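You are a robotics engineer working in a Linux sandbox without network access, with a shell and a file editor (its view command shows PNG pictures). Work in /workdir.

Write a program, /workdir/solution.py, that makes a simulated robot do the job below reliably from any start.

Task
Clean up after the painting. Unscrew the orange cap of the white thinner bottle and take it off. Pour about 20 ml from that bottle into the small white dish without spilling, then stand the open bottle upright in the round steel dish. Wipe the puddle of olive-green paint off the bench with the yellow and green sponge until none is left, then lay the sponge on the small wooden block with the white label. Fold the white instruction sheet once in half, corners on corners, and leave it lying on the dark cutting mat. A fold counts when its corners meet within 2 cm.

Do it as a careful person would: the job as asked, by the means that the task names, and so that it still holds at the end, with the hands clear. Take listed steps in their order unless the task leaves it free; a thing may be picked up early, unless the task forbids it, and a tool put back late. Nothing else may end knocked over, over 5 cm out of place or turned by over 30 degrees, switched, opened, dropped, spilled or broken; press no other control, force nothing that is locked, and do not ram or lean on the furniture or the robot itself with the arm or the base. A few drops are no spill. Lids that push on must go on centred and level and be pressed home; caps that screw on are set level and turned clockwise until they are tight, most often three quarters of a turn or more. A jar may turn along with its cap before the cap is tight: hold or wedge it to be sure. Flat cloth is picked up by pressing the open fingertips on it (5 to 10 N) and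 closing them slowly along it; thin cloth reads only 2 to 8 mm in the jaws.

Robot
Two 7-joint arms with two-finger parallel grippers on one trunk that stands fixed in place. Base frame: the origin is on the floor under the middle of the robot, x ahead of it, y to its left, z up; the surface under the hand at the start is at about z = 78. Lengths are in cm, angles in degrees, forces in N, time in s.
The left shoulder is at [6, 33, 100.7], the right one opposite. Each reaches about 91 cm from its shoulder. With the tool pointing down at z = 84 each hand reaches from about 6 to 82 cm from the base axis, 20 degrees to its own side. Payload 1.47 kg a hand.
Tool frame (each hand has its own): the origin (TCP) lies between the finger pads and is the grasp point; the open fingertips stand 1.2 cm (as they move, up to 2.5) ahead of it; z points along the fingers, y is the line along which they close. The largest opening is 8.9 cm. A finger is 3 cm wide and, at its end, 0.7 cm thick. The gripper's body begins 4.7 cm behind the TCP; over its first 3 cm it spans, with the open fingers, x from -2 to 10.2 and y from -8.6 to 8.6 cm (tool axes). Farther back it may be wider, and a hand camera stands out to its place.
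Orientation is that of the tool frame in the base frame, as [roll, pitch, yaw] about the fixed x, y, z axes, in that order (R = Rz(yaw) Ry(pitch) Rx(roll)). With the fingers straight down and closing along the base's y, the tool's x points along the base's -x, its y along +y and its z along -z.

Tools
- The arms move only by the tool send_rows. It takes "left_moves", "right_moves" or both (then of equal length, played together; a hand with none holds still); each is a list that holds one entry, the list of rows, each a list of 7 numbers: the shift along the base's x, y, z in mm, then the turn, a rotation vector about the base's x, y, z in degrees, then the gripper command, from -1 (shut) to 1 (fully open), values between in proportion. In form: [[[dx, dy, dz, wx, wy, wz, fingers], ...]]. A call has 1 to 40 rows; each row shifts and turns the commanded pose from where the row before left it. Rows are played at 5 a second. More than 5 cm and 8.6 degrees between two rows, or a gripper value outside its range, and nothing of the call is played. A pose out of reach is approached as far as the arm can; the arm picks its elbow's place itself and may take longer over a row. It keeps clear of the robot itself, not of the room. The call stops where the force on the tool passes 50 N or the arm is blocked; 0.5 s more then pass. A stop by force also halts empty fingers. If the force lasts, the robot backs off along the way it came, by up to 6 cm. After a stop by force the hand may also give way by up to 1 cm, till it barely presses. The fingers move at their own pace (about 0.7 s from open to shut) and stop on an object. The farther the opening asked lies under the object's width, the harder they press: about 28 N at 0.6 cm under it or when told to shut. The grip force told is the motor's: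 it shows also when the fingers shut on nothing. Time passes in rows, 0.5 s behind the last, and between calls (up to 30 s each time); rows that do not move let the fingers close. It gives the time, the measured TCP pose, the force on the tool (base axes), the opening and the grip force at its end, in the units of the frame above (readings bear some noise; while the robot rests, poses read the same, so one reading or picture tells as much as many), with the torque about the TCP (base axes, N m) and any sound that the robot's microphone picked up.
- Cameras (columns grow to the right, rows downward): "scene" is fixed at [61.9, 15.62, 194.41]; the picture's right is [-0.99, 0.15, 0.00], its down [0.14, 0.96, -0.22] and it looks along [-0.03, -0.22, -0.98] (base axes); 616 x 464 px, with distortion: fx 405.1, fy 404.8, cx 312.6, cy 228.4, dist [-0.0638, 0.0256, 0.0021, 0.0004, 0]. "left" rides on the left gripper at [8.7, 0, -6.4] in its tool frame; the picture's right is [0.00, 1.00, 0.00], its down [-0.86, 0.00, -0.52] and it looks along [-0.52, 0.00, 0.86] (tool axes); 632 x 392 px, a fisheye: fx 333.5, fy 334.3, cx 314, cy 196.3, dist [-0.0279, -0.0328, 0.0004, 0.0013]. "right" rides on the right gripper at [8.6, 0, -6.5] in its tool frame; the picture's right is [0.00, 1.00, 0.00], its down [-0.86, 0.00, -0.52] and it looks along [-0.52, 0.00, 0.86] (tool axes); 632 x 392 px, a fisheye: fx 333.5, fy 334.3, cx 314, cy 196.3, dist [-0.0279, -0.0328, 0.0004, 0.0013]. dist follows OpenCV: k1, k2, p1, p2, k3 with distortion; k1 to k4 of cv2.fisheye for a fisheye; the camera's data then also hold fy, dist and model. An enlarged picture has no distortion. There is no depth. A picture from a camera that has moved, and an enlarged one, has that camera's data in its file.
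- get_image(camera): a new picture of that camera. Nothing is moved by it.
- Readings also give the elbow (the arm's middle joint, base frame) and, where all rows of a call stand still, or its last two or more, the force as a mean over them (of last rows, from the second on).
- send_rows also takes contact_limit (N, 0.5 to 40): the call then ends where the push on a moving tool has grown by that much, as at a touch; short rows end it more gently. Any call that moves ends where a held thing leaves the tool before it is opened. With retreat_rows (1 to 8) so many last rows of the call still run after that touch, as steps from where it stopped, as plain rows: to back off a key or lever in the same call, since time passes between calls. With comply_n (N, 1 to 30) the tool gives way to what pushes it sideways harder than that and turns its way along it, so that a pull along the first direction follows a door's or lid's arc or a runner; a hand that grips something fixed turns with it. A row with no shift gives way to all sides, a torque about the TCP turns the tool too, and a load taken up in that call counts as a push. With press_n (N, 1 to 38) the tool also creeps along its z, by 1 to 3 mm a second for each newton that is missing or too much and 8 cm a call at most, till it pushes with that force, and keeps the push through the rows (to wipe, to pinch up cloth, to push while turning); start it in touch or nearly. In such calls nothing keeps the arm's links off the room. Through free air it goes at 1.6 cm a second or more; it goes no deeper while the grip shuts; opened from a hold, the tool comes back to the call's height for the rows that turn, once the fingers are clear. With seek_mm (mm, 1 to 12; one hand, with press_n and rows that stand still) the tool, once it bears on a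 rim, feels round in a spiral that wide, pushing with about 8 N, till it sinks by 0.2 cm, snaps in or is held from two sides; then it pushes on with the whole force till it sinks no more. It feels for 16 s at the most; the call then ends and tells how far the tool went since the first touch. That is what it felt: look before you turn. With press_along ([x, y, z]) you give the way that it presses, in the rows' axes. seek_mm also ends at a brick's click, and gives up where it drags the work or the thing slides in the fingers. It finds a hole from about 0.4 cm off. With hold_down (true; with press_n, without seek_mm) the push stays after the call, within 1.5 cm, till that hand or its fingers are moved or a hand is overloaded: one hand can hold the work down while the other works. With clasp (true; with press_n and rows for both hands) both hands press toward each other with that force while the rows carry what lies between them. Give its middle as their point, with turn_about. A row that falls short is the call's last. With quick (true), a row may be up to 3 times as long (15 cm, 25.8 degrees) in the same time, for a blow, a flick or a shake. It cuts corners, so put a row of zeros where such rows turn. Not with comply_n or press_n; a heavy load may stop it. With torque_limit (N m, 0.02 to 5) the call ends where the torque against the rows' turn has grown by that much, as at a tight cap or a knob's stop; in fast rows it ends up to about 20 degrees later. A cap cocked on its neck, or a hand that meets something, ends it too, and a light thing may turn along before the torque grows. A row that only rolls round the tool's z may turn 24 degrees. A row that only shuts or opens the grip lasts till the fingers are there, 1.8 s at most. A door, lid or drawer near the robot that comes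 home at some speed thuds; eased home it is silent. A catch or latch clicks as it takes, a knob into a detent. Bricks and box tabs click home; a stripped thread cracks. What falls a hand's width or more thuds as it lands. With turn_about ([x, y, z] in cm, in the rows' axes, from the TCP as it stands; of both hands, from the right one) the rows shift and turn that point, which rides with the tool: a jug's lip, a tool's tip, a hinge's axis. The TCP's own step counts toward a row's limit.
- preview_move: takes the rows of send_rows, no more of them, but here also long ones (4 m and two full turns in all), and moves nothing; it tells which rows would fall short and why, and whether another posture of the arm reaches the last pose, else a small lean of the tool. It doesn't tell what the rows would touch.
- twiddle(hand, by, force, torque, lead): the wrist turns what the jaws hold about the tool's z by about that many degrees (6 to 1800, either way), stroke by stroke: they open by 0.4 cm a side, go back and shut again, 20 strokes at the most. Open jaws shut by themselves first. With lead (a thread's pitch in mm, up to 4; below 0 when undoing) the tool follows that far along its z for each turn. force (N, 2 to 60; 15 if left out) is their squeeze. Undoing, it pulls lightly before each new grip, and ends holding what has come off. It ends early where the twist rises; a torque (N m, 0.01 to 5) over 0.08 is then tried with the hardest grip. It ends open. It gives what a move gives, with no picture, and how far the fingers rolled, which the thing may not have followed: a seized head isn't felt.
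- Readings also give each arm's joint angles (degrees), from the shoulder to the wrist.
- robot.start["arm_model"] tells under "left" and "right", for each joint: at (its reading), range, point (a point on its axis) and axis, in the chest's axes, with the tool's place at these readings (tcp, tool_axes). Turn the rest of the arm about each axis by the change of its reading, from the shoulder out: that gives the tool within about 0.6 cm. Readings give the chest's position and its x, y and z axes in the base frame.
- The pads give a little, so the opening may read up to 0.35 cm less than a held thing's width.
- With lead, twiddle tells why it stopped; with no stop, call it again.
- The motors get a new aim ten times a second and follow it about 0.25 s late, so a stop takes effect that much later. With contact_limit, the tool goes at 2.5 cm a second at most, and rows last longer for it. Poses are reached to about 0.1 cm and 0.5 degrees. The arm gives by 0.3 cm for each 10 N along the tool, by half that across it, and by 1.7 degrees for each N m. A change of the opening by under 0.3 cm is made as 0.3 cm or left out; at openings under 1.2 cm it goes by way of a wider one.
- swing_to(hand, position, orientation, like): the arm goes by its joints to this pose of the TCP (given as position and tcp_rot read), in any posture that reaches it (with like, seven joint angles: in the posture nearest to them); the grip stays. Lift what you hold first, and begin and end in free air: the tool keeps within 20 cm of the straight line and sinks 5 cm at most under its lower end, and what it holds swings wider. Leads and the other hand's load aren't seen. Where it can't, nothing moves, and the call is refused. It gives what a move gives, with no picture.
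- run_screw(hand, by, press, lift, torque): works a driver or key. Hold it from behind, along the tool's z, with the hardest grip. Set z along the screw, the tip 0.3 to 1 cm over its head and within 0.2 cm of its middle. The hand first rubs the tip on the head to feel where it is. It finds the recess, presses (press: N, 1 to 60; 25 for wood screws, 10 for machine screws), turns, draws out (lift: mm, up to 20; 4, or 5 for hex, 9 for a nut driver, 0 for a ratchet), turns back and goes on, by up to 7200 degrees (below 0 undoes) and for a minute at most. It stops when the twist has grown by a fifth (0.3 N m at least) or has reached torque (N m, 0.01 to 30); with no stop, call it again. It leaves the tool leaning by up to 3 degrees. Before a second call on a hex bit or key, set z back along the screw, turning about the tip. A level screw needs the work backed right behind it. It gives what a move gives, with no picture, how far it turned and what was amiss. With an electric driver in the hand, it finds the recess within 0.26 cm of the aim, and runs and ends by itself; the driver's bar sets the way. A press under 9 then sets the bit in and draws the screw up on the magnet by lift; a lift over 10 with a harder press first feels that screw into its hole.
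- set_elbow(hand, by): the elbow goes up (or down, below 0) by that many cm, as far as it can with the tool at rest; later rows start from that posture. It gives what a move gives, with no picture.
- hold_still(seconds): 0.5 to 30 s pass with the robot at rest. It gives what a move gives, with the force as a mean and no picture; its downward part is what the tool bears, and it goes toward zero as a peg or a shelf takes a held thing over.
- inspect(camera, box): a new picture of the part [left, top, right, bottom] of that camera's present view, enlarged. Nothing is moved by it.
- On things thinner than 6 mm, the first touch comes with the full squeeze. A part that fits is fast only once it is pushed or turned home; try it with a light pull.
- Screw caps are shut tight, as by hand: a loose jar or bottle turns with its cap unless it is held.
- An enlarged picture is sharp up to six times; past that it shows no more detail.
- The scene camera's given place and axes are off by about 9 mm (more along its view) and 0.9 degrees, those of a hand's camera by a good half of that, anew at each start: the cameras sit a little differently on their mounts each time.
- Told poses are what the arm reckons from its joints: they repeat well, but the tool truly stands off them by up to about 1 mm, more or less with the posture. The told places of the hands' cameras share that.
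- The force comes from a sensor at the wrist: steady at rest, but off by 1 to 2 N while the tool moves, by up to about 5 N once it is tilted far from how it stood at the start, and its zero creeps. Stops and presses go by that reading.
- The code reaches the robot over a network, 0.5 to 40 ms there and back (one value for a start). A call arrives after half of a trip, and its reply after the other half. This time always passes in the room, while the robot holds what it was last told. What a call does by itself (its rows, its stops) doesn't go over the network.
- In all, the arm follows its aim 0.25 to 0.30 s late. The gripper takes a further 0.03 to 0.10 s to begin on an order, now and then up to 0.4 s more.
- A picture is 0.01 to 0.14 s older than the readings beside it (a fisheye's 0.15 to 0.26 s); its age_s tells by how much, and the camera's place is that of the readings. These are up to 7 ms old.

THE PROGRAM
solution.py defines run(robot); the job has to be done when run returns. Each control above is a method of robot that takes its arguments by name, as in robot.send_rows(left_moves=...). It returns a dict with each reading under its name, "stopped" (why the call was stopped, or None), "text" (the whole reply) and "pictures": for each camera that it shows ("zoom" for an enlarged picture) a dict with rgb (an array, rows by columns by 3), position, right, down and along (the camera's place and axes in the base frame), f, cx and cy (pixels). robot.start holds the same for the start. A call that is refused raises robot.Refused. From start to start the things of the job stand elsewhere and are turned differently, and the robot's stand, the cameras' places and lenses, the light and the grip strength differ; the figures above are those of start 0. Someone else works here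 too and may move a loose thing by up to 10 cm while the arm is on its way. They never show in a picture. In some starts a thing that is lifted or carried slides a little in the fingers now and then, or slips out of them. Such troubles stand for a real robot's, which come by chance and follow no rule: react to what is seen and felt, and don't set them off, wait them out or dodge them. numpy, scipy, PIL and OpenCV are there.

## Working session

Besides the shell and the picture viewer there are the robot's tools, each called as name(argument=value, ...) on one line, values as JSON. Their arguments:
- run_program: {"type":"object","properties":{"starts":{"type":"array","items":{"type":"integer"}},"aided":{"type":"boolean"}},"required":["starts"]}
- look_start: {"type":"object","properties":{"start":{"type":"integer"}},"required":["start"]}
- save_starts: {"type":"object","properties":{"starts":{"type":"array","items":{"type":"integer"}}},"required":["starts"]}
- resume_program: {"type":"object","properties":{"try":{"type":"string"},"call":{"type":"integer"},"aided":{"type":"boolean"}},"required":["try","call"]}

Start 0 reads:
time_s: 0.0
left_position: [37.78, 10.52, 109.86]
left_tcp_rot: [179.9, 0.2, 179.9]
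left_force: [0.0, 0.0, 0.0]
left_moment: [0.0, 0.0, 0.0]
left_gripper_width: 8.88
left_gripper_force: 0.0
left_joint angles: [51.1, -17.6, -13.0, 112.8, -4.1, 84.4, -140.9]
left_elbow: [4.39, 36.81, 130.2]
right_position: [39.58, -23.96, 105.08]
right_tcp_rot: [180.0, 0.0, 180.0]
right_force: [0.0, 0.0, 0.0]
right_moment: [0.0, 0.0, 0.0]
right_gripper_width: 8.88
right_gripper_force: 0.2
right_joint angles: [63.8, -34.0, -37.0, 126.8, -19.9, 82.0, -145.3]
right_elbow: [3.11, -45.99, 127.31]
chest position: [-0.02, -0.0, 100.68]
chest axes: [[1.0, -0.0002, 0.0], [0.0002, 1.0, 0.0], [0.0, 0.0, 1.0]]
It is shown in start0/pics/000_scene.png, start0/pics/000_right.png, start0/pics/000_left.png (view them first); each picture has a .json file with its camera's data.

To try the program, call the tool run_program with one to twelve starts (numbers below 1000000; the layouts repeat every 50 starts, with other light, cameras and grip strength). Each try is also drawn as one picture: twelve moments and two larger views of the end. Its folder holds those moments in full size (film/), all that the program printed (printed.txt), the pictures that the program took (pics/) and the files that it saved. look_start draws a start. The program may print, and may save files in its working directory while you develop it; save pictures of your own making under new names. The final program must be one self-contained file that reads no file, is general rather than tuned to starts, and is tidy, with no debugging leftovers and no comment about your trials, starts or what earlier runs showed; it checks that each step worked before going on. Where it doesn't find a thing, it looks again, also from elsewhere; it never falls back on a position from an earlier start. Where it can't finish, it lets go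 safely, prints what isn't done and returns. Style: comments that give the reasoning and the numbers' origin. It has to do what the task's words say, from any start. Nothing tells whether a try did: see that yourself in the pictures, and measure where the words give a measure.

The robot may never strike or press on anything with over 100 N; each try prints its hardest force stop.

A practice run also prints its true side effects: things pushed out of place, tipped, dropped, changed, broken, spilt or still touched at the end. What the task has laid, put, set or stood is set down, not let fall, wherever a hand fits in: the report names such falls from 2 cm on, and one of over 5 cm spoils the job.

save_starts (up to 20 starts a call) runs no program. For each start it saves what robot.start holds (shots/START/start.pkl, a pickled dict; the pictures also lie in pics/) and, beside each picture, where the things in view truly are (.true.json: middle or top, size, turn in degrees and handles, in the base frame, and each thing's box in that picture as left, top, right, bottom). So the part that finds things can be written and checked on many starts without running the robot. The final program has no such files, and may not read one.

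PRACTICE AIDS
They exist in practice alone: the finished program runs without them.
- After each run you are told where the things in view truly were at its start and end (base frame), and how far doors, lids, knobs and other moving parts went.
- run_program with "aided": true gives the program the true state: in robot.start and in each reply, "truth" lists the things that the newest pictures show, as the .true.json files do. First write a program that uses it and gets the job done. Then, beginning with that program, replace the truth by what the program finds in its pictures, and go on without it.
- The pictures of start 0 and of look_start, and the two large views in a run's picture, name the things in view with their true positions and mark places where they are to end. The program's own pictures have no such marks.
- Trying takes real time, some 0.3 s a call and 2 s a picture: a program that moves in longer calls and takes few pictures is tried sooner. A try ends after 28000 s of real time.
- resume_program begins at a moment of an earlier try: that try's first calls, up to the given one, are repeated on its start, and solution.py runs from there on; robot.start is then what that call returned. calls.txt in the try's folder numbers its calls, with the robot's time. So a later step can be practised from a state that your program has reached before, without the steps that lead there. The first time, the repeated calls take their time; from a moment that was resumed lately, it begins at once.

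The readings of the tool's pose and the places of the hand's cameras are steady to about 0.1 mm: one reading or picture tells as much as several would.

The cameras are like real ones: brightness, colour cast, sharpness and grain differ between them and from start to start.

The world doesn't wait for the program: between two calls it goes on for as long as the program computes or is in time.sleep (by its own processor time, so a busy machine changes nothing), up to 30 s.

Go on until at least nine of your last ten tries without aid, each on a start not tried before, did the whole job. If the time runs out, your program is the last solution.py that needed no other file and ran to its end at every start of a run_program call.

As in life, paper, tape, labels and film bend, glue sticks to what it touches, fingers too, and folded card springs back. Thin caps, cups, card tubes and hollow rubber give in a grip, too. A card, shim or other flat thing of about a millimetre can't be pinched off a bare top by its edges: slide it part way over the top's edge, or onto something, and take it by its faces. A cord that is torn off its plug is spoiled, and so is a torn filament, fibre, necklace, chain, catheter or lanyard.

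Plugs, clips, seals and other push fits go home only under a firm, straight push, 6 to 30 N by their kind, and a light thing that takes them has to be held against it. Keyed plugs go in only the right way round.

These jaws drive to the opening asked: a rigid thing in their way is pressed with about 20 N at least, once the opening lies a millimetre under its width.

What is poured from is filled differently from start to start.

```bash
cd /workdir; ls -laR . | head -50; cat start0/pics/*.json; nproc; free -g; python3 -c "import cv2, scipy, numpy; print(cv2.__version__, scipy.__version__, numpy.__version__)"
```

```text
.:
total 16
drwxr-xr-x  4 agent agent 4096 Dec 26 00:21 .
drwxr-xr-x 22 root  root  4096 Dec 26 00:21 ..
drwxr-xr-x  2 agent agent 4096 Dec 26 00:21 pics
drwxr-xr-x  3 agent agent 4096 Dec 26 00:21 start0

./pics:
total 8
drwxr-xr-x 2 agent agent 4096 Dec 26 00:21 .
drwxr-xr-x 4 agent agent 4096 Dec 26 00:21 ..

./start0:
total 12
drwxr-xr-x 3 agent agent 4096 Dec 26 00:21 .
drwxr-xr-x 4 agent agent 4096 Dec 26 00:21 ..
drwxr-xr-x 2 agent agent 4096 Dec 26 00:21 pics

./start0/pics:
total 1104
drwxr-xr-x 2 agent agent   4096 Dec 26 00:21 .
drwxr-xr-x 3 agent agent   4096 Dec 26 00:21 ..
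-rw-r--r-- 1 agent agent    270 Jan  1  1970 000_left.json
-rw-r--r-- 1 agent agent 337109 Jan  1  1970 000_left.png
-rw-r--r-- 1 agent agent    268 Jan  1  1970 000_right.json
-rw-r--r-- 1 agent agent 333364 Jan  1  1970 000_right.png
-rw-r--r-- 1 agent agent    272 Jan  1  1970 000_scene.json
-rw-r--r-- 1 agent agent 433846 Jan  1  1970 000_scene.png
{"position": [29.09, 10.51, 116.23], "right": [0.0015, 1.0, 0.0026], "down": [0.8544, -0.0026, 0.5195], "along": [0.5195, 0.0015, -0.8544], "f": 333.5, "cx": 314.0, "cy": 196.3, "fy": 334.3, "dist": [-0.0279, -0.0328, 0.0004, 0.0013], "model": "fisheye", "age_s": 0.213}{"position": [30.94, -23.91, 111.59], "right": [0.001, 1.0, 0.0], "down": [0.8561, -0.0009, 0.5169], "along": [0.5169, -0.0004, -0.8561], "f": 333.5, "cx": 314.0, "cy": 196.3, "fy": 334.3, "dist": [-0.0279, -0.0328, 0.0004, 0.0013], "model": "fisheye", "age_s": 0.182}{"position": [61.9, 15.62, 194.41], "right": [-0.9891, 0.1476, 0.0], "down": [0.144, 0.9649, -0.2195], "along": [-0.0324, -0.2171, -0.9756], "f": 405.1, "cx": 312.6, "cy": 228.4, "fy": 404.8, "dist": [-0.0638, 0.0256, 0.0021, 0.0004, 0], "model": "radial", "age_s": 0.044}2
               total        used        free      shared  buff/cache   available
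Mem:               3           0           3           0           0           3
Swap:              0           0           0
4.12.0 1.16.1 2.3.5
```

View /workdir/start0/pics/000_scene.png

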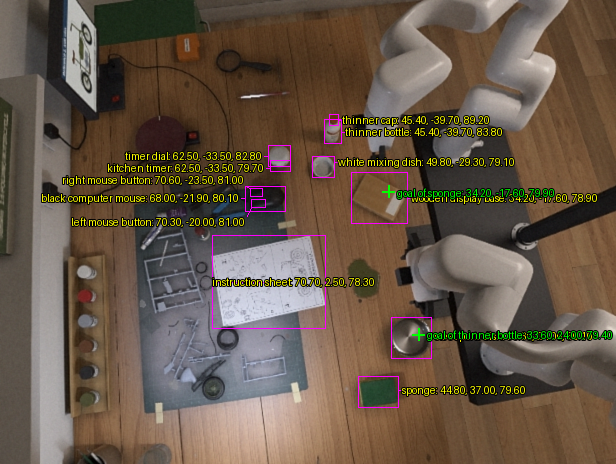

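View /workdir/start0/pics/000_right.png

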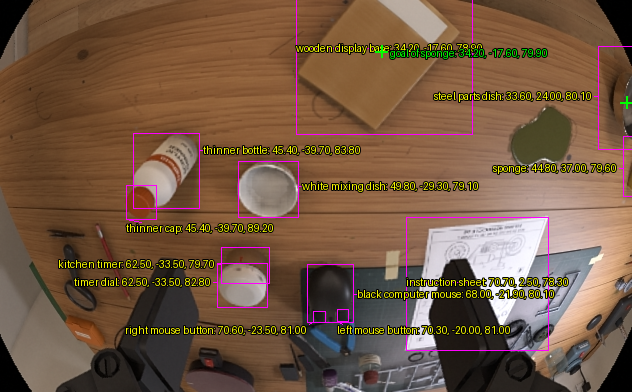

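View /workdir/start0/pics/000_left.png

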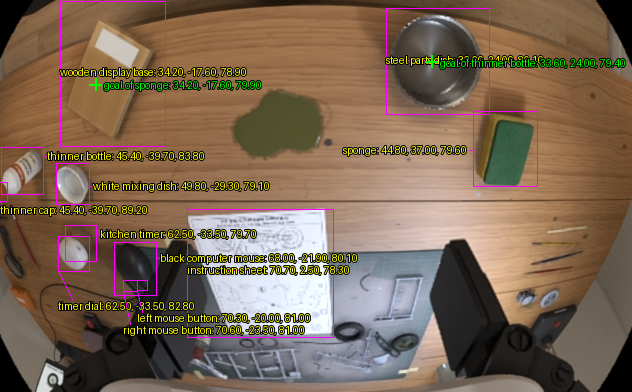

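save_starts(starts=[0,1,2,3,4,5,6,7,8,9,10,11,12,13,14,15,16,17,18,19])

```text
shots/0: start.pkl, pics/000_scene.true.json, pics/000_right.true.json, pics/000_left.true.json
shots/1: start.pkl, pics/000_scene.true.json, pics/000_right.true.json, pics/000_left.true.json
shots/2: start.pkl, pics/000_scene.true.json, pics/000_right.true.json, pics/000_left.true.json
shots/3: start.pkl, pics/000_scene.true.json, pics/000_right.true.json, pics/000_left.true.json
shots/4: start.pkl, pics/000_scene.true.json, pics/000_right.true.json, pics/000_left.true.json
shots/5: start.pkl, pics/000_scene.true.json, pics/000_right.true.json, pics/000_left.true.json
shots/6: start.pkl, pics/000_scene.true.json, pics/000_right.true.json, pics/000_left.true.json
shots/7: start.pkl, pics/000_scene.true.json, pics/000_right.true.json, pics/000_left.true.json
shots/8: start.pkl, pics/000_scene.true.json, pics/000_right.true.json, pics/000_left.true.json
shots/9: start.pkl, pics/000_scene.true.json, pics/000_right.true.json, pics/000_left.true.json
shots/10: start.pkl, pics/000_scene.true.json, pics/000_right.true.json, pics/000_left.true.json
shots/11: start.pkl, pics/000_scene.true.json, pics/000_right.true.json, pics/000_left.true.json
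shots/12: start.pkl, pics/000_scene.true.json, pics/000_right.true.json, pics/000_left.true.json
shots/13: start.pkl, pics/000_scene.true.json, pics/000_right.true.json, pics/000_left.true.json
shots/14: start.pkl, pics/000_scene.true.json, pics/000_right.true.json, pics/000_left.true.json
shots/15: start.pkl, pics/000_scene.true.json, pics/000_right.true.json, pics/000_left.true.json
shots/16: start.pkl, pics/000_scene.true.json, pics/000_right.true.json, pics/000_left.true.json
shots/17: start.pkl, pics/000_scene.true.json, pics/000_right.true.json, pics/000_left.true.json
shots/18: start.pkl, pics/000_scene.true.json, pics/000_right.true.json, pics/000_left.true.json
shots/19: start.pkl, pics/000_scene.true.json, pics/000_right.true.json, pics/000_left.true.json
```

```bash
cd /workdir; ls -R shots/0; cat shots/0/pics/000_scene.true.json; python3 -c "
import pickle
s=pickle.load(open('shots/0/start.pkl','rb'))
for k,v in s.items():
    if k=='pictures':
        for c,p in v.items(): print(c,{a:(b if a!='rgb' else b.shape) for a,b in p.items()})
    else: print(k,':',v)
"
```

```text
shots/0:
pics
start.pkl

shots/0/pics:
000_left.json
000_left.png
000_left.true.json
000_right.json
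000_right.png
000_right.true.json
000_scene.json
000_scene.png
000_scene.true.json
{"time_s": 0.0, "things": [{"name": "thinner bottle", "centre": [45.4, -39.7, 83.8], "size": [4.4, 4.4, 11.6], "yaw": -150.0, "tilt": 0, "foot_top_z": [78.0, 89.6], "box": [324, 119, 341, 143]}, {"name": "white mixing dish", "centre": [49.8, -29.3, 79.1], "size": [6.8, 6.6, 2.3], "yaw": -117.0, "tilt": 0, "foot_top_z": [78.0, 80.3], "box": [312, 156, 334, 177]}, {"name": "dish", "top": [33.6, 24.0, 79.4], "size": [6.8, 6.8], "yaw": -164.0}, {"name": "sponge", "centre": [44.8, 37.0, 79.6], "corners": [[49.2, 33.9, 80.9], [49.3, 39.9, 79.7], [40.4, 40.1, 78.3], [40.3, 34.1, 79.7]], "top_z": 81.2, "box": [358, 376, 398, 407]}, {"name": "wooden display base", "centre": [34.2, -17.6, 78.9], "size": [10.0, 14.0, 1.8], "yaw": -127.0, "tilt": 0, "foot_top_z": [78.0, 79.7], "box": [351, 172, 407, 223]}, {"name": "instruction sheet", "centre": [70.7, 2.5, 78.3], "corners": [[86.1, -6.8, 78.3], [84.6, 13.9, 78.4], [55.2, 11.8, 78.0], [56.7, -8.9, 78.0]], "top_z": 78.4, "own_corners": [[55.2, 11.8, 78.0], [56.7, -8.9, 78.0], [86.1, -6.8, 78.3], [84.6, 13.9, 78.4]], "lies_open": 1.0, "box": [212, 235, 325, 328]}, {"name": "cutting mat", "top": [80.3, 3.8, 78.3], "size": [58.0, 43.0], "yaw": -90.0}, {"name": "thinner cap", "centre": [45.4, -39.7, 89.2], "size": [2.6, 2.6, 1.4], "yaw": -150.0, "tilt": 0, "foot_top_z": [88.5, 89.9], "box": [329, 114, 338, 125]}, {"name": "timer dial", "centre": [62.5, -33.5, 82.8], "moves": "turns", "axis": [0.0, 0.0, -1.0], "pivot": [62.5, -33.5, 81.9], "now": 0.0, "shut_open": [0.0, 355.0], "box": [268, 145, 290, 166]}, {"name": "steel parts dish", "centre": [33.6, 24.0, 80.1], "size": [11.0, 10.7, 4.2], "yaw": -164.0, "tilt": 0, "foot_top_z": [78.0, 82.2], "box": [391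, 317, 431, 358]}, {"name": "kitchen timer", "centre": [62.5, -33.5, 79.7], "size": [6.2, 6.2, 3.4], "yaw": -90.0, "tilt": 0, "foot_top_z": [78.0, 81.4], "box": [270, 160, 290, 171]}, {"name": "black computer mouse", "centre": [68.0, -21.9, 80.1], "size": [6.6, 11.2, 3.6], "yaw": -87.0, "tilt": 0, "foot_top_z": [78.3, 81.9], "box": [245, 186, 285, 211]}, {"name": "left mouse button", "centre": [70.3, -20.0, 81.0], "moves": "turns", "axis": [-0.05, 1.0, 0.0], "pivot": [68.6, -21.9, 81.6], "now": -0.0, "shut_open": [0.0, 2.0], "box": [251, 199, 265, 207]}, {"name": "right mouse button", "centre": [70.6, -23.5, 81.0], "moves": "turns", "axis": [-0.05, 1.0, 0.0], "pivot": [68.6, -21.9, 81.6], "now": -0.0, "shut_open": [0.0, 2.0], "box": [250, 188, 262, 196]}]}stopped : None
text : time_s: 0.0
left_position: [37.78, 10.52, 109.86]
left_tcp_rot: [179.9, 0.2, 179.9]
left_force: [0.0, 0.0, 0.0]
left_moment: [0.0, 0.0, 0.0]
left_gripper_width: 8.88
left_gripper_force: 0.0
left_joint angles: [51.1, -17.6, -13.0, 112.8, -4.1, 84.4, -140.9]
left_elbow: [4.39, 36.81, 130.2]
right_position: [39.58, -23.96, 105.08]
right_tcp_rot: [180.0, 0.0, 180.0]
right_force: [0.0, 0.0, 0.0]
right_moment: [0.0, 0.0, 0.0]
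right_gripper_width: 8.88
right_gripper_force: 0.2
right_joint angles: [63.8, -34.0, -37.0, 126.8, -19.9, 82.0, -145.3]
right_elbow: [3.11, -45.99, 127.31]
chest position: [-0.02, -0.0, 100.68]
chest axes: [[1.0, -0.0002, 0.0], [0.0002, 1.0, 0.0], [0.0, 0.0, 1.0]]
time_s : 0.0
left_position : [37.78, 10.52, 109.86]
left_tcp_rot : [179.9, 0.2, 179.9]
left_force : [0.0, 0.0, 0.0]
left_moment : [0.0, 0.0, 0.0]
left_gripper_width : 8.88
left_gripper_force : 0.0
left_joint angles : [51.1, -17.6, -13.0, 112.8, -4.1, 84.4, -140.9]
left_elbow : [4.39, 36.81, 130.2]
right_position : [39.58, -23.96, 105.08]
right_tcp_rot : [180.0, 0.0, 180.0]
right_force : [0.0, 0.0, 0.0]
right_moment : [0.0, 0.0, 0.0]
right_gripper_width : 8.88
right_gripper_force : 0.2
right_joint angles : [63.8, -34.0, -37.0, 126.8, -19.9, 82.0, -145.3]
right_elbow : [3.11, -45.99, 127.31]
chest position : [-0.02, -0.0, 100.68]
chest axes : [[1.0, -0.0002, 0.0], [0.0002, 1.0, 0.0], [0.0, 0.0, 1.0]]
scene {'position': array([ 61.9 ,  15.62, 194.41]), 'right': array([-0.9891,  0.1476,  0.    ]), 'down': array([ 0.144 ,  0.9649, -0.2195]), 'along': array([-0.0324, -0.2171, -0.9756]), 'f': 405.1, 'cx': 312.6, 'cy': 228.4, 'fy': 404.8, 'dist': array([-0.0638,  0.0256,  0.0021,  0.0004,  0.    ]), 'model': 'radial', 'age_s': 0.044, 'rgb': (464, 616, 3)}
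right {'position': array([ 30.94, -23.91, 111.59]), 'right': array([0.001, 1.   , 0.   ]), 'down': array([ 0.8561, -0.0009,  0.5169]), 'along': array([ 5.169e-01, -4.000e-04, -8.561e-01]), 'f': 333.5, 'cx': 314.0, 'cy': 196.3, 'fy': 334.3, 'dist': array([-0.0279, -0.0328,  0.0004,  0.0013]), 'model': 'fisheye', 'age_s': 0.182, 'rgb': (392, 632, 3)}
left {'position': array([ 29.09,  10.51, 116.23]), 'right': array([0.0015, 1.    , 0.0026]), 'down': array([ 0.8544, -0.0026,  0.5195]), 'along': array([ 0.5195,  0.0015, -0.8544]), 'f': 333.5, 'cx': 314.0, 'cy': 196.3, 'fy': 334.3, 'dist': array([-0.0279, -0.0328,  0.0004,  0.0013]), 'model': 'fisheye', 'age_s': 0.213, 'rgb': (392, 632, 3)}
arm_model : {'left': {'at': [51.1, -17.57, -12.98, 112.76, -4.11, 84.37, -140.93], 'range': [[-175.0, 175.0], [-116.0, 118.0], [-175.0, 175.0], [-3.0, 181.0], [-175.0, 175.0], [-95.0, 178.0], [-175.0, 175.0]], 'point': [[6.0, 33.0, 0.0], [6.0, 33.0, 0.0], [0.45, 39.88, 27.93], [4.43, 36.83, 29.48], [31.8, 15.27, 33.83], [31.8, 15.27, 33.83], [37.72, 10.5, 24.14]], 'axis': [[0.0, 0.0, -1.0], [0.7783, 0.6279, 0.0], [0.1895, -0.2349, -0.9533], [0.624, 0.7785, -0.0678], [-0.7724, 0.6276, 0.0975], [0.6308, 0.7759, 0.0035], [-0.0027, -0.0023, 1.0]], 'slides': [False, False, False, False, False, False, False], 'tcp': [37.76, 10.53, 9.16], 'tool_axes': [[-1.0, 0.0008, -0.0027], [0.0008, 1.0, 0.0023], [0.0027, 0.0023, -1.0]]}, 'right': {'at': [63.78, -33.99, -37.0, 126.84, -19.87, 82.0, -145.3], 'range': [[-175.0, 175.0], [-116.0, 118.0], [-175.0, 175.0], [-3.0, 181.0], [-175.0, 175.0], [-95.0, 178.0], [-175.0, 175.0]], 'point': [[6.0, -33.0, 0.0], [6.0, -33.0, 0.0], [-1.24, -47.69, 24.29], [3.13, -45.97, 26.64], [33.36, -28.26, 29.07], [33.36, -28.26, 29.07], [39.61, -23.95, 19.36]], 'axis': [[0.0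, 0.0, 1.0], [-0.8971, 0.4418, 0.0], [-0.247, -0.5015, 0.8292], [-0.4959, 0.8005, 0.3364], [0.8144, 0.5633, -0.1398], [-0.5689, 0.8224, -0.0001], [-0.0004, -0.0005, -1.0]], 'slides': [False, False, False, False, False, False, False], 'tcp': [39.6, -23.95, 4.38], 'tool_axes': [[-1.0, 0.0004, 0.0004], [0.0004, 1.0, -0.0005], [-0.0004, -0.0005, -1.0]]}}
```

save_starts(starts=[20,21,22,23,24,25,26,27,28,29,30,31,32,33,34,35,36,37,38,39])

```text
shots/20: start.pkl, pics/000_scene.true.json, pics/000_right.true.json, pics/000_left.true.json
shots/21: start.pkl, pics/000_scene.true.json, pics/000_right.true.json, pics/000_left.true.json
shots/22: start.pkl, pics/000_scene.true.json, pics/000_right.true.json, pics/000_left.true.json
shots/23: start.pkl, pics/000_scene.true.json, pics/000_right.true.json, pics/000_left.true.json
shots/24: start.pkl, pics/000_scene.true.json, pics/000_right.true.json, pics/000_left.true.json
shots/25: start.pkl, pics/000_scene.true.json, pics/000_right.true.json, pics/000_left.true.json
shots/26: start.pkl, pics/000_scene.true.json, pics/000_right.true.json, pics/000_left.true.json
shots/27: start.pkl, pics/000_scene.true.json, pics/000_right.true.json, pics/000_left.true.json
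shots/28: start.pkl, pics/000_scene.true.json, pics/000_right.true.json, pics/000_left.true.json
shots/29: start.pkl, pics/000_scene.true.json, pics/000_right.true.json, pics/000_left.true.json
shots/30: start.pkl, pics/000_scene.true.json, pics/000_right.true.json, pics/000_left.true.json
shots/31: start.pkl, pics/000_scene.true.json, pics/000_right.true.json, pics/000_left.true.json
shots/32: start.pkl, pics/000_scene.true.json, pics/000_right.true.json, pics/000_left.true.json
shots/33: start.pkl, pics/000_scene.true.json, pics/000_right.true.json, pics/000_left.true.json
shots/34: start.pkl, pics/000_scene.true.json, pics/000_right.true.json, pics/000_left.true.json
shots/35: start.pkl, pics/000_scene.true.json, pics/000_right.true.json, pics/000_left.true.json
shots/36: start.pkl, pics/000_scene.true.json, pics/000_right.true.json, pics/000_left.true.json
shots/37: start.pkl, pics/000_scene.true.json, pics/000_right.true.json, pics/000_left.true.json
shots/38: start.pkl, pics/000_scene.true.json, pics/000_right.true.json, pics/000_left.true.json
shots/39: start.pkl, pics/000_scene.true.json, pics/000_right.true.json, pics/000_left.true.json
```

```bash
cd /workdir; mkdir -p tmp; cat > montage.py <<'E'
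import sys,cv2,numpy as np
def montage(files,out,cols=3,scale=1.0,labels=None):
    ims=[cv2.imread(f) if isinstance(f,str) else f for f in files]
    ims=[cv2.resize(i,None,fx=scale,fy=scale,interpolation=cv2.INTER_AREA if scale<1 else cv2.INTER_CUBIC) for i in ims]
    h=max(i.shape[0] for i in ims); w=max(i.shape[1] for i in ims)
    rows=(len(ims)+cols-1)//cols
    M=np.zeros((rows*h,cols*w,3),np.uint8)
    for k,i in enumerate(ims):
        r,c=divmod(k,cols); M[r*h:r*h+i.shape[0],c*w:c*w+i.shape[1]]=i
        t=labels[k] if labels else (files[k][-28:] if isinstance(files[k],str) else str(k))
        cv2.putText(M,str(t),(c*w+4,r*h+14),cv2.FONT_HERSHEY_SIMPLEX,0.45,(0,255,255),1)
    cv2.imwrite(out,M)
if __name__=='__main__':
    montage(sys.argv[4:],sys.argv[1],int(sys.argv[2]),float(sys.argv[3]))
E
python3 montage.py tmp/m1.png 3 1 shots/{1,2,3,4,5,6,7,8,9}/pics/000_scene.png
python3 - <<'E'
import json,pickle
for s in range(20):
    T={}
    for c in ['scene','left','right']:
        for t in json.load(open(f'/workdir/shots/{s}/pics/000_{c}.true.json'))['things']: T[t['name']]=t
    st=pickle.load(open(f'/workdir/shots/{s}/start.pkl','rb'))
    print('==',s,st['left_position'],st['right_position'],st['pictures']['scene']['position'])
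    for n,t in T.items():
        if 'button' in n or 'dial' in n: continue
        print('  ',n,t.get('centre',t.get('top')),t.get('size'),t.get('yaw'),t.get('own_corners',''))
    if s>5: break
E
```

```text
== 0 [37.78, 10.52, 109.86] [39.58, -23.96, 105.08] [ 61.9   15.62 194.41]
   thinner bottle [45.4, -39.7, 83.8] [4.4, 4.4, 11.6] -150.0 
   white mixing dish [49.8, -29.3, 79.1] [6.8, 6.6, 2.3] -117.0 
   dish [33.6, 24.0, 79.4] [6.8, 6.8] -164.0 
   sponge [44.8, 37.0, 79.6] None None 
   wooden display base [34.2, -17.6, 78.9] [10.0, 14.0, 1.8] -127.0 
   instruction sheet [70.7, 2.5, 78.3] None None [[55.2, 11.8, 78.0], [56.7, -8.9, 78.0], [86.1, -6.8, 78.3], [84.6, 13.9, 78.4]]
   cutting mat [80.3, 3.8, 78.3] [58.0, 43.0] -90.0 
   thinner cap [45.4, -39.7, 89.2] [2.6, 2.6, 1.4] -150.0 
   steel parts dish [33.6, 24.0, 80.1] [11.0, 10.7, 4.2] -164.0 
   kitchen timer [62.5, -33.5, 79.7] [6.2, 6.2, 3.4] -90.0 
   black computer mouse [68.0, -21.9, 80.1] [6.6, 11.2, 3.6] -87.0 
== 1 [38.02, 9.44, 107.55] [40.44, -22.55, 107.76] [ 83.33  -6.68 191.14]
   thinner bottle [42.9, -27.0, 83.8] [4.4, 4.4, 11.6] 173.0 
   white mixing dish [32.6, -21.9, 79.1] [6.8, 6.6, 2.3] -138.0 
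   dish [45.3, 39.7, 79.4] [6.8, 6.8] 33.0 
   sponge [30.8, 33.6, 79.6] None None 
   wooden display base [33.2, -34.9, 78.9] [10.0, 14.0, 1.8] 180.0 
   instruction sheet [65.7, -2.5, 78.3] None None [[50.2, 6.8, 78.0], [51.7, -13.9, 78.0], [81.1, -11.8, 78.3], [79.6, 8.9, 78.4]]
   cutting mat [75.3, -1.2, 78.3] [58.0, 43.0] -90.0 
   thinner cap [42.9, -27.0, 89.2] [2.6, 2.6, 1.4] 173.0 
   black computer mouse [63.0, -26.9, 80.1] [6.6, 11.2, 3.6] -87.0 
   kitchen timer [57.5, -38.5, 79.7] [6.2, 6.2, 3.4] -90.0 
   steel parts dish [45.3, 39.7, 80.1] [11.0, 10.7, 4.2] 33.0 
   narrow sprue [69.8, 20.7, 78.7] [7.8, 12.4, 0.7] -90.0 
== 2 [43.6, 15.5, 106.39] [36.27, -14.71, 109.52] [ 96.59  20.08 222.2 ]
   thinner bottle [35.0, -14.1, 83.8] [4.4, 4.4, 11.6] 107.0 
   white mixing dish [31.5, 2.5, 79.1] [6.8, 6.6, 2.3] 33.0 
   dish [53.1, 35.6, 79.4] [6.8, 6.8] 154.0 
   sponge [40.3, 26.0, 79.6] None None 
   wooden display base [34.3, -33.2, 78.9] [10.0, 14.0, 1.8] -143.0 
   instruction sheet [70.7, 2.5, 78.3] None None [[55.2, 11.8, 78.0], [56.7, -8.9, 78.0], [86.1, -6.8, 78.3], [84.6, 13.9, 78.4]]
   cutting mat [80.3, 3.8, 78.3] [58.0, 43.0] -90.0 
   thinner cap [35.0, -14.1, 89.2] [2.6, 2.6, 1.4] 107.0 
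   steel parts dish [53.1, 35.6, 80.1] [11.0, 10.7, 4.2] 154.0 
   narrow sprue [74.8, 25.7, 78.7] [7.8, 12.4, 0.7] -90.0 
   kitchen timer [62.5, -33.5, 79.7] [6.2, 6.2, 3.4] -90.0 
   black computer mouse [68.0, -21.9, 80.1] [6.6, 11.2, 3.6] -87.0 
== 3 [38.44, 7.98, 106.44] [40.75, -21.99, 109.07] [ 95.42  -5.79 196.59]
   thinner bottle [42.1, -16.5, 83.8] [4.4, 4.4, 11.6] 103.0 
   white mixing dish [32.4, -26.8, 79.1] [6.8, 6.6, 2.3] 88.0 
   dish [40.2, 48.5, 79.4] [6.8, 6.8] 20.0 
   sponge [44.1, 17.4, 79.6] None None 
   wooden display base [35.6, -43.0, 78.9] [10.0, 14.0, 1.8] -57.0 
   instruction sheet [65.7, 2.5, 78.3] None None [[50.2, 11.8, 78.0], [51.7, -8.9, 78.0], [81.1, -6.8, 78.3], [79.6, 13.9, 78.4]]
   cutting mat [75.3, 3.8, 78.3] [58.0, 43.0] -90.0 
   thinner cap [42.1, -16.5, 89.2] [2.6, 2.6, 1.4] 103.0 
   kitchen timer [57.5, -33.5, 79.7] [6.2, 6.2, 3.4] -90.0 
   black computer mouse [63.0, -21.9, 80.1] [6.6, 11.2, 3.6] -87.0 
== 4 [45.01, 10.66, 104.47] [37.87, -26.51, 108.5] [ 86.74  -2.1  188.53]
   thinner bottle [46.5, -40.8, 83.8] [4.4, 4.4, 11.6] 33.0 
   white mixing dish [44.9, -31.3, 79.1] [6.8, 6.6, 2.3] 138.0 
   dish [42.9, 20.2, 79.4] [6.8, 6.8] 77.0 
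   sponge [46.4, 34.7, 79.6] None None 
   wooden display base [41.0, -14.9, 78.9] [10.0, 14.0, 1.8] 40.0 
   instruction sheet [65.7, -2.5, 78.3] None None [[50.2, 6.8, 78.0], [51.7, -13.9, 78.0], [81.1, -11.8, 78.3], [79.6, 8.9, 78.4]]
   cutting mat [75.3, -1.2, 78.3] [58.0, 43.0] -90.0 
   thinner cap [46.5, -40.8, 89.2] [2.6, 2.6, 1.4] 33.0 
   steel parts dish [42.9, 20.2, 80.1] [11.0, 10.7, 4.2] 77.0 
   kitchen timer [57.5, -38.5, 79.7] [6.2, 6.2, 3.4] -90.0 
   narrow sprue [69.8, 20.7, 78.7] [7.8, 12.4, 0.7] -90.0 
   black computer mouse [63.0, -26.9, 80.1] [6.6, 11.2, 3.6] -87.0 
   black rubber tyre [78.7, 12.2, 79.0] None None 
== 5 [36.77, 13.52, 111.63] [34.68, -18.09, 112.09] [ 70.06  29.82 187.87]
   thinner bottle [27.8, -22.7, 83.8] [4.4, 4.4, 11.6] 92.0 
   white mixing dish [36.0, -1.1, 79.1] [6.8, 6.6, 2.3] 173.0 
   dish [31.8, 30.0, 79.4] [6.8, 6.8] 130.0 
   sponge [39.1, 43.1, 79.6] None None 
   wooden display base [32.7, -37.3, 78.9] [10.0, 14.0, 1.8] 39.0 
   instruction sheet [65.7, 7.5, 78.3] None None [[50.2, 16.8, 78.0], [51.7, -3.9, 78.0], [81.1, -1.8, 78.3], [79.6, 18.9, 78.4]]
   cutting mat [75.3, 8.8, 78.3] [58.0, 43.0] -90.0 
   thinner cap [27.8, -22.7, 89.2] [2.6, 2.6, 1.4] 92.0 
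   steel parts dish [31.8, 30.0, 80.1] [11.0, 10.7, 4.2] 130.0 
   kitchen timer [57.5, -28.5, 79.7] [6.2, 6.2, 3.4] -90.0 
   black computer mouse [63.0, -16.9, 80.1] [6.6, 11.2, 3.6] -87.0 
   curved black tubing [65.0, 23.9, 78.4] None None 
== 6 [31.84, 3.73, 114.32] [34.85, -30.38, 110.15] [ 76.44   7.37 193.57]
   thinner bottle [44.9, -31.6, 83.8] [4.4, 4.4, 11.6] 39.0 
   white mixing dish [47.2, -21.4, 79.1] [6.8, 6.6, 2.3] 11.0 
   dish [47.3, 32.2, 79.4] [6.8, 6.8] 157.0 
   sponge [42.3, 16.1, 79.6] None None 
   wooden display base [29.1, -44.6, 78.9] [10.0, 14.0, 1.8] 46.0 
   instruction sheet [65.7, -2.5, 78.3] None None [[50.2, 6.8, 78.0], [51.7, -13.9, 78.0], [81.1, -11.8, 78.3], [79.6, 8.9, 78.4]]
   cutting mat [75.3, -1.2, 78.3] [58.0, 43.0] -90.0 
   thinner cap [44.9, -31.6, 89.2] [2.6, 2.6, 1.4] 39.0 
   kitchen timer [57.5, -38.5, 79.7] [6.2, 6.2, 3.4] -90.0 
   black computer mouse [63.0, -26.9, 80.1] [6.6, 11.2, 3.6] -87.0 
```

View /workdir/tmp/m1.png

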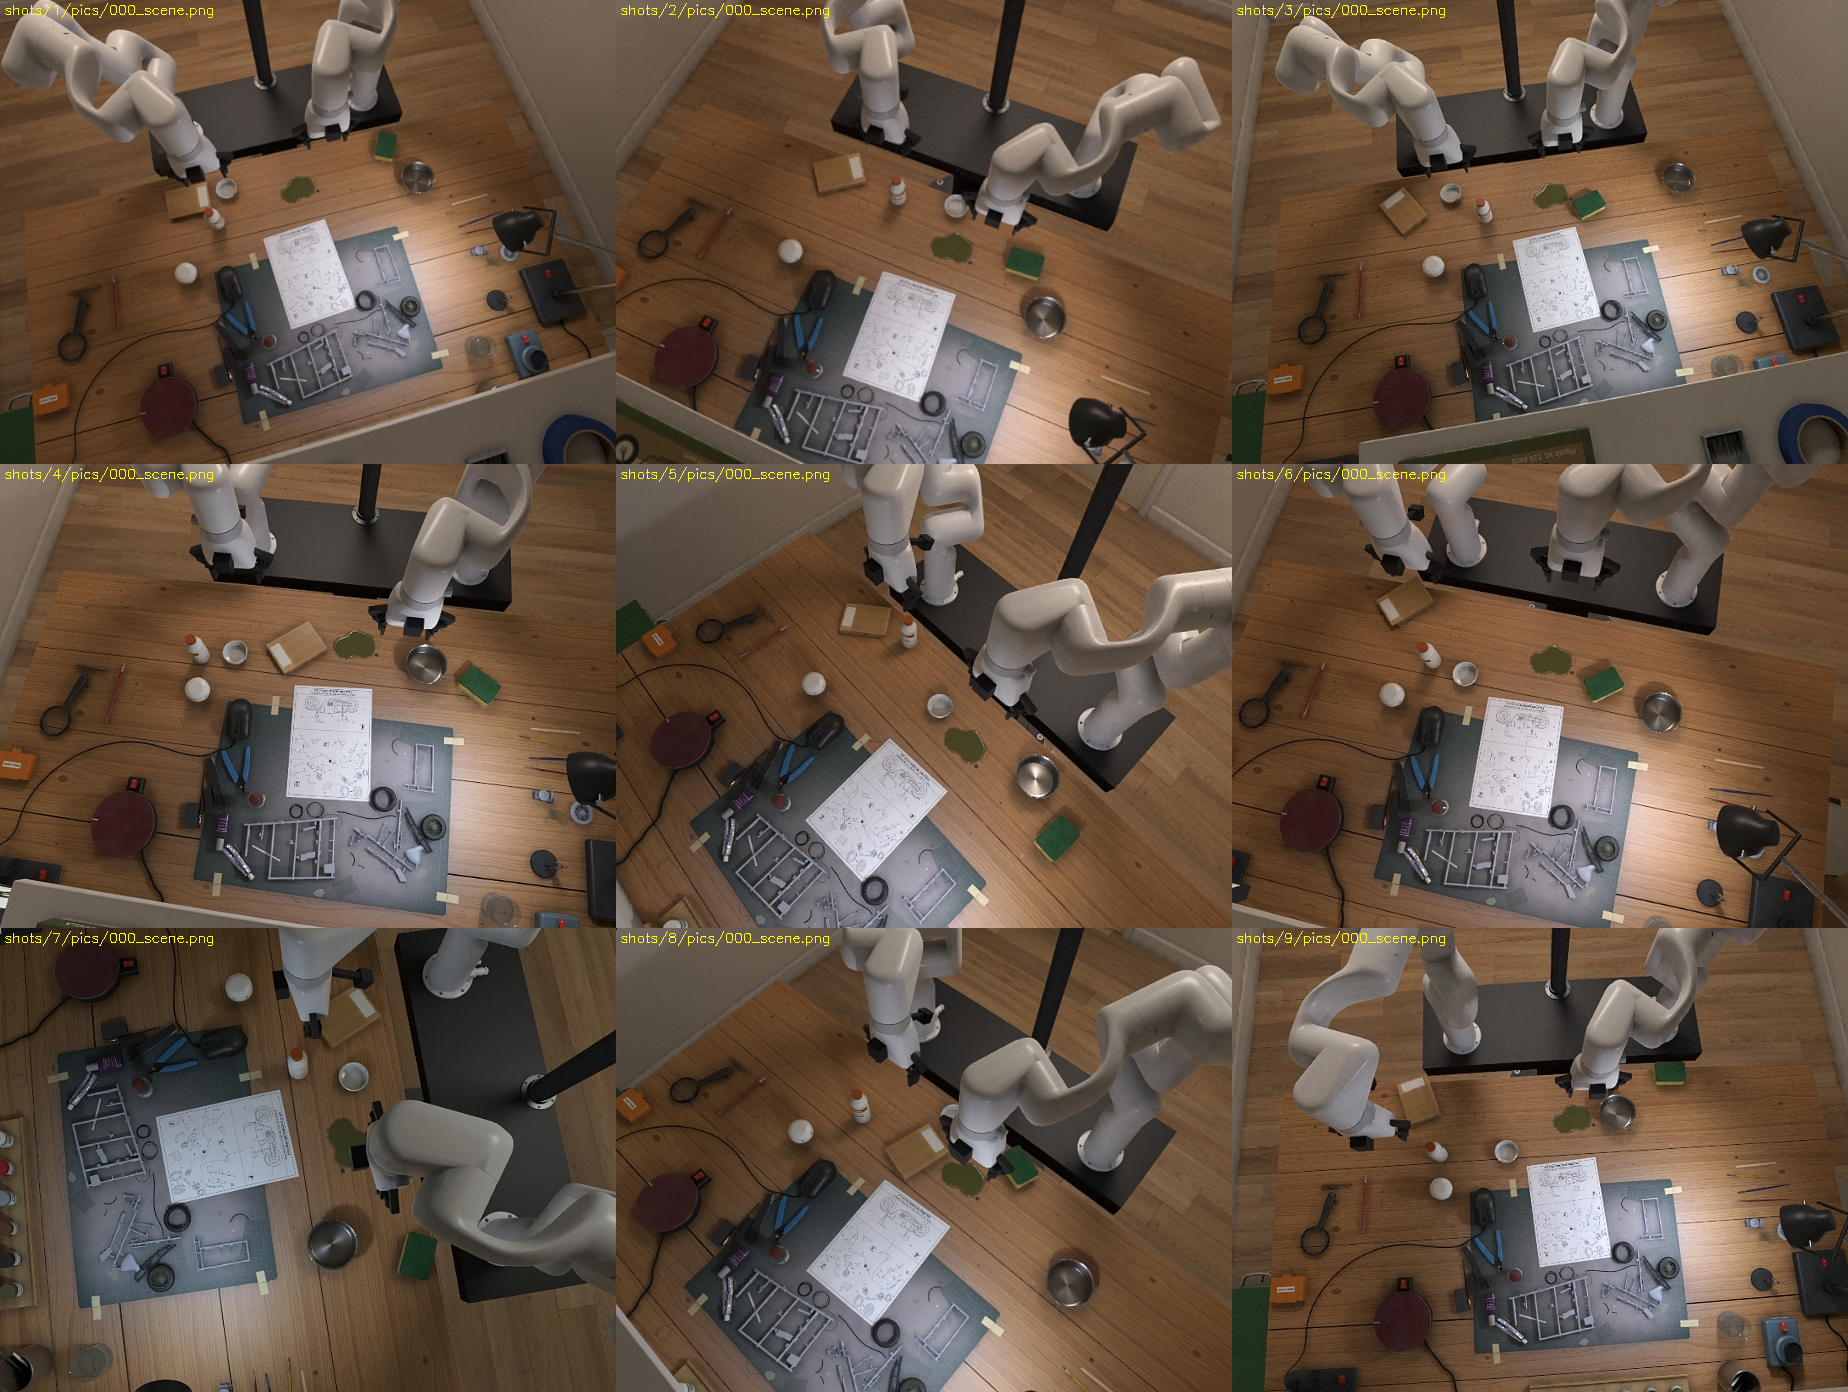

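```bash
cd /workdir; cat > truth.py <<'E'
import json,pickle
def truth(s):
    T={}
    for c in ['scene','left','right']:
        for t in json.load(open(f'/workdir/shots/{s}/pics/000_{c}.true.json'))['things']: T[t['name']]=t
    return T
def start(s): return pickle.load(open(f'/workdir/shots/{s}/start.pkl','rb'))
E
python3 - <<'E'
from truth import *
names=set()
for s in range(40):
    T=truth(s); names|=set(T)
    g=lambda n: ('%5.1f,%5.1f'%tuple(T[n].get('centre',T[n].get('top'))[:2]) if n in T else '     -     ')
    print('%2d'%s,'bot',g('thinner bottle'),'dish',g('white mixing dish'),'steel',g('steel parts dish'),'spg',g('sponge'),'blk',g('wooden display base'),'sheet',g('instruction sheet'),'mat',g('cutting mat'),T['thinner bottle']['size'],T['thinner bottle']['foot_top_z'])
print(names)
E
```

```text
 0 bot  45.4,-39.7 dish  49.8,-29.3 steel  33.6, 24.0 spg  44.8, 37.0 blk  34.2,-17.6 sheet  70.7,  2.5 mat  80.3,  3.8 [4.4, 4.4, 11.6] [78.0, 89.6]
 1 bot  42.9,-27.0 dish  32.6,-21.9 steel  45.3, 39.7 spg  30.8, 33.6 blk  33.2,-34.9 sheet  65.7, -2.5 mat  75.3, -1.2 [4.4, 4.4, 11.6] [78.0, 89.6]
 2 bot  35.0,-14.1 dish  31.5,  2.5 steel  53.1, 35.6 spg  40.3, 26.0 blk  34.3,-33.2 sheet  70.7,  2.5 mat  80.3,  3.8 [4.4, 4.4, 11.6] [78.0, 89.6]
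 3 bot  42.1,-16.5 dish  32.4,-26.8 steel      -      spg  44.1, 17.4 blk  35.6,-43.0 sheet  65.7,  2.5 mat  75.3,  3.8 [4.4, 4.4, 11.6] [78.0, 89.6]
 4 bot  46.5,-40.8 dish  44.9,-31.3 steel  42.9, 20.2 spg  46.4, 34.7 blk  41.0,-14.9 sheet  65.7, -2.5 mat  75.3, -1.2 [4.4, 4.4, 11.6] [78.0, 89.6]
 5 bot  27.8,-22.7 dish  36.0, -1.1 steel  31.8, 30.0 spg  39.1, 43.1 blk  32.7,-37.3 sheet  65.7,  7.5 mat  75.3,  8.8 [4.4, 4.4, 11.6] [78.0, 89.6]
 6 bot  44.9,-31.6 dish  47.2,-21.4 steel      -      spg  42.3, 16.1 blk  29.1,-44.6 sheet  65.7, -2.5 mat  75.3, -1.2 [4.4, 4.4, 11.6] [78.0, 89.6]
 7 bot  46.7,-12.8 dish  34.4, -8.8 steel  45.3, 27.9 spg  27.1, 33.3 blk  33.9,-24.2 sheet  65.7,  2.5 mat  75.3,  3.8 [4.4, 4.4, 11.6] [78.0, 89.6]
 8 bot  42.2,-21.5 dish  26.6, -2.2 steel  43.6, 46.4 spg  27.2, 19.8 blk  40.6, -3.0 sheet  65.7,  7.5 mat  75.3,  8.8 [4.4, 4.4, 11.6] [78.0, 89.6]
 9 bot  46.7,-39.6 dish  47.3,-19.6 steel  37.8, 14.2 spg  25.4, 32.1 blk  28.9,-46.2 sheet  65.7, -2.5 mat  75.3, -1.2 [4.4, 4.4, 11.6] [78.0, 89.6]
10 bot  33.5,-42.2 dish  35.0, -9.0 steel      -      spg  35.6, 10.5 blk  32.8,-29.8 sheet  65.7, -2.5 mat  75.3, -1.2 [4.4, 4.4, 11.6] [78.0, 89.6]
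11 bot  44.8,-38.6 dish  52.3,-21.5 steel  43.0, 21.4 spg  45.5, 41.3 blk  34.5,-38.9 sheet  70.7,  2.5 mat  80.3,  3.8 [4.4, 4.4, 11.6] [78.0, 89.6]
12 bot  46.4,-40.6 dish  33.2,  1.7 steel  53.2, 31.1 spg  37.4, 23.2 blk  35.9,-17.9 sheet  70.7, -2.5 mat  80.3, -1.2 [4.4, 4.4, 11.6] [78.0, 89.6]
13 bot  43.0,-40.4 dish  43.8,-29.8 steel      -      spg  30.9, 27.0 blk  32.2,-28.9 sheet  65.7,  2.5 mat  75.3,  3.8 [4.4, 4.4, 11.6] [78.0, 89.6]
14 bot  35.9,-47.4 dish  31.5,-13.2 steel      -      spg  48.9, 17.9 blk  29.1,-32.0 sheet  65.7, -2.5 mat  75.3, -1.2 [4.4, 4.4, 11.6] [78.0, 89.6]
15 bot  47.0,-34.1 dish  32.2,-14.9 steel      -      spg  30.9, 15.4 blk  35.1,-28.8 sheet  65.7, -2.5 mat  75.3, -1.2 [4.4, 4.4, 11.6] [78.0, 89.6]
16 bot  26.1,-20.2 dish  27.1, -4.7 steel  46.3, 29.7 spg  29.8, 34.8 blk  35.5,-45.8 sheet  65.7,  2.5 mat  75.3,  3.8 [4.4, 4.4, 11.6] [78.0, 89.6]
17 bot  31.5, -2.2 dish  41.1,-11.1 steel      -      spg  33.4, 20.2 blk  38.7,-43.8 sheet  65.7,  2.5 mat  75.3,  3.8 [4.4, 4.4, 11.6] [78.0, 89.6]
18 bot  36.2, -8.7 dish  26.8, -1.4 steel  33.4, 20.3 spg  31.5, 37.7 blk  43.2,-37.8 sheet  65.7,  2.5 mat  75.3,  3.8 [4.4, 4.4, 11.6] [78.0, 89.6]
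19 bot  31.9, -5.9 dish  28.1,-19.4 steel  26.0, 39.1 spg  39.4, 21.3 blk  38.0,-36.9 sheet  60.7,  2.5 mat  70.3,  3.8 [4.4, 4.4, 11.6] [78.0, 89.6]
20 bot  26.7,-17.4 dish  26.4,  4.2 steel  31.5, 45.0 spg  28.8, 19.9 blk  37.8,-35.7 sheet  65.7,  7.5 mat  75.3,  8.8 [4.4, 4.4, 11.6] [78.0, 89.6]
21 bot  38.7,-17.3 dish  29.1,-23.0 steel      -      spg  29.1, 21.4 blk  27.3,-41.0 sheet  60.7, -2.5 mat  70.3, -1.2 [4.4, 4.4, 11.6] [78.0, 89.6]
22 bot  28.6,-31.7 dish  32.4,-22.8 steel  46.8, 43.4 spg  31.8, 30.9 blk  39.6,-38.4 sheet  65.7,  2.5 mat  75.3,  3.8 [4.4, 4.4, 11.6] [78.0, 89.6]
23 bot  47.0,-38.7 dish  42.1, -4.1 steel  48.2, 22.0 spg  27.4, 36.1 blk  29.0,-30.9 sheet  65.7,  2.5 mat  75.3,  3.8 [4.4, 4.4, 11.6] [78.0, 89.6]
24 bot  40.1,-41.2 dish  45.4,-27.0 steel  27.6, 33.2 spg  42.8, 39.1 blk  30.6,-39.9 sheet  65.7, -2.5 mat  75.3, -1.2 [4.4, 4.4, 11.6] [78.0, 89.6]
25 bot  43.3,-33.3 dish  28.0,  5.6 steel  36.6, 36.2 spg  39.6, 21.6 blk  29.1,-27.9 sheet  65.7,  2.5 mat  75.3,  3.8 [4.4, 4.4, 11.6] [78.0, 89.6]
26 bot  41.5,-42.8 dish  40.2,-24.9 steel      -      spg  32.6, 13.3 blk  28.4,-12.2 sheet  60.7, -2.5 mat  70.3, -1.2 [4.4, 4.4, 11.6] [78.0, 89.6]
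27 bot  30.1,-38.4 dish  43.5,-31.1 steel      -      spg  25.1, 19.0 blk  32.5,-17.0 sheet  60.7, -2.5 mat  70.3, -1.2 [4.4, 4.4, 11.6] [78.0, 89.6]
28 bot  39.9,-24.5 dish  39.2, -7.0 steel      -      spg  36.4, 20.6 blk  27.1,-37.8 sheet  60.7,  2.5 mat  70.3,  3.8 [4.4, 4.4, 11.6] [78.0, 89.6]
29 bot  42.8,-22.9 dish  32.1, -8.2 steel  47.4, 38.4 spg  32.9, 33.3 blk  39.7,-35.3 sheet  65.7,  2.5 mat  75.3,  3.8 [4.4, 4.4, 11.6] [78.0, 89.6]
30 bot  47.1,-37.5 dish  41.4,-11.1 steel      -      spg  44.5, 13.7 blk  28.8,-32.6 sheet  65.7, -2.5 mat  75.3, -1.2 [4.4, 4.4, 11.6] [78.0, 89.6]
31 bot  44.8,-22.9 dish  34.8,-14.0 steel  43.5, 43.3 spg  27.8, 34.4 blk  33.7,-43.3 sheet  65.7, -2.5 mat  75.3, -1.2 [4.4, 4.4, 11.6] [78.0, 89.6]
32 bot  44.5,-38.6 dish  53.2,-34.6 steel      -      spg  35.9, 12.5 blk  35.5,-23.1 sheet  70.7, -2.5 mat  80.3, -1.2 [4.4, 4.4, 11.6] [78.0, 89.6]
33 bot  51.6,-49.4 dish  46.0,-11.6 steel      -      spg  36.1, 20.4 blk  34.2,-47.9 sheet  70.7, -2.5 mat  80.3, -1.2 [4.4, 4.4, 11.6] [78.0, 89.6]
34 bot  35.6,-38.9 dish  40.0, -9.9 steel  43.6, 32.2 spg  23.7, 20.2 blk  24.3, -7.0 sheet  60.7,  2.5 mat  70.3,  3.8 [4.4, 4.4, 11.6] [78.0, 89.6]
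35 bot  45.2,  0.2 dish  31.6, -1.2 steel  38.2, 48.9 spg  40.8, 31.3 blk  28.0,-27.8 sheet  65.7,  7.5 mat  75.3,  8.8 [4.4, 4.4, 11.6] [78.0, 89.6]
36 bot  46.7,  3.1 dish  26.5,-25.4 steel  39.3, 23.8 spg  38.3, 41.2 blk  41.5,-18.3 sheet  65.7,  7.5 mat  75.3,  8.8 [4.4, 4.4, 11.6] [78.0, 89.6]
37 bot  47.8,-27.9 dish  28.9, -4.2 steel  28.1, 36.7 spg  47.8, 36.7 blk  34.4,-28.1 sheet  65.7,  2.5 mat  75.3,  3.8 [4.4, 4.4, 11.6] [78.0, 89.6]
38 bot  47.8,-27.1 dish  41.6, -8.6 steel  48.5, 37.9 spg  27.3, 26.0 blk  32.7,-38.8 sheet  65.7, -2.5 mat  75.3, -1.2 [4.4, 4.4, 11.6] [78.0, 89.6]
39 bot  42.6,-30.7 dish  30.8, -7.9 steel  43.3, 39.7 spg  28.8, 27.6 blk  27.1,-37.1 sheet  60.7,  2.5 mat  70.3,  3.8 [4.4, 4.4, 11.6] [78.0, 89.6]
{'tweezer leg', 'pencil', 'instruction sheet', 'scroll wheel', 'lamp head', 'thinner cap', 'dish', 'white mixing dish', 'right mouse button', 'wooden display base', 'timer dial', 'steel tweezers', 'narrow sprue', 'kitchen timer', 'black computer mouse', 'sponge', 'steel parts dish', 'nipper handle', 'left mouse button', 'black rubber tyre', 'blue sprue nippers', 'curved black tubing', 'cutting mat', 'thinner bottle'}
```

```bash
cd /workdir; cat > solution.py <<'E'
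import numpy as np, os, sys, time
def run(robot):
    print(os.getcwd(), sys.version, os.listdir('.'))
    try: print(os.listdir('/workdir'))
    except Exception as e: print(e)
    print([m for m in dir(robot) if not m.startswith('_')])
    print(robot.start['truth'])
    for i in range(6):
        r=robot.hold_still(seconds=2)
        print(r['time_s'],r['left_force'],r['left_moment'],r['right_force'],r['right_moment'])
    print(r['text'])
    r=robot.inspect(camera='right',box=[100,110,320,246]); print(r['text']); print({k:(v if k!='rgb' else v.shape) for k,v in r['pictures']['zoom'].items()})
    r=robot.inspect(camera='left',box=[200,70,360,170])
    r=robot.inspect(camera='left',box=[370,0,560,200])
    r=robot.inspect(camera='left',box=[150,190,400,360])
    r=robot.send_rows(right_moves=[[[0,-30,-20,0,0,0,1]]*4])
    print(r['text']); print(r['pictures'].keys())
    r=robot.preview_move(left_moves=[[[0,0,-100,0,-70,0,1],[0,-300,0,0,0,-60,1]]])
    print(r)
E
```

```text
(no output)
```

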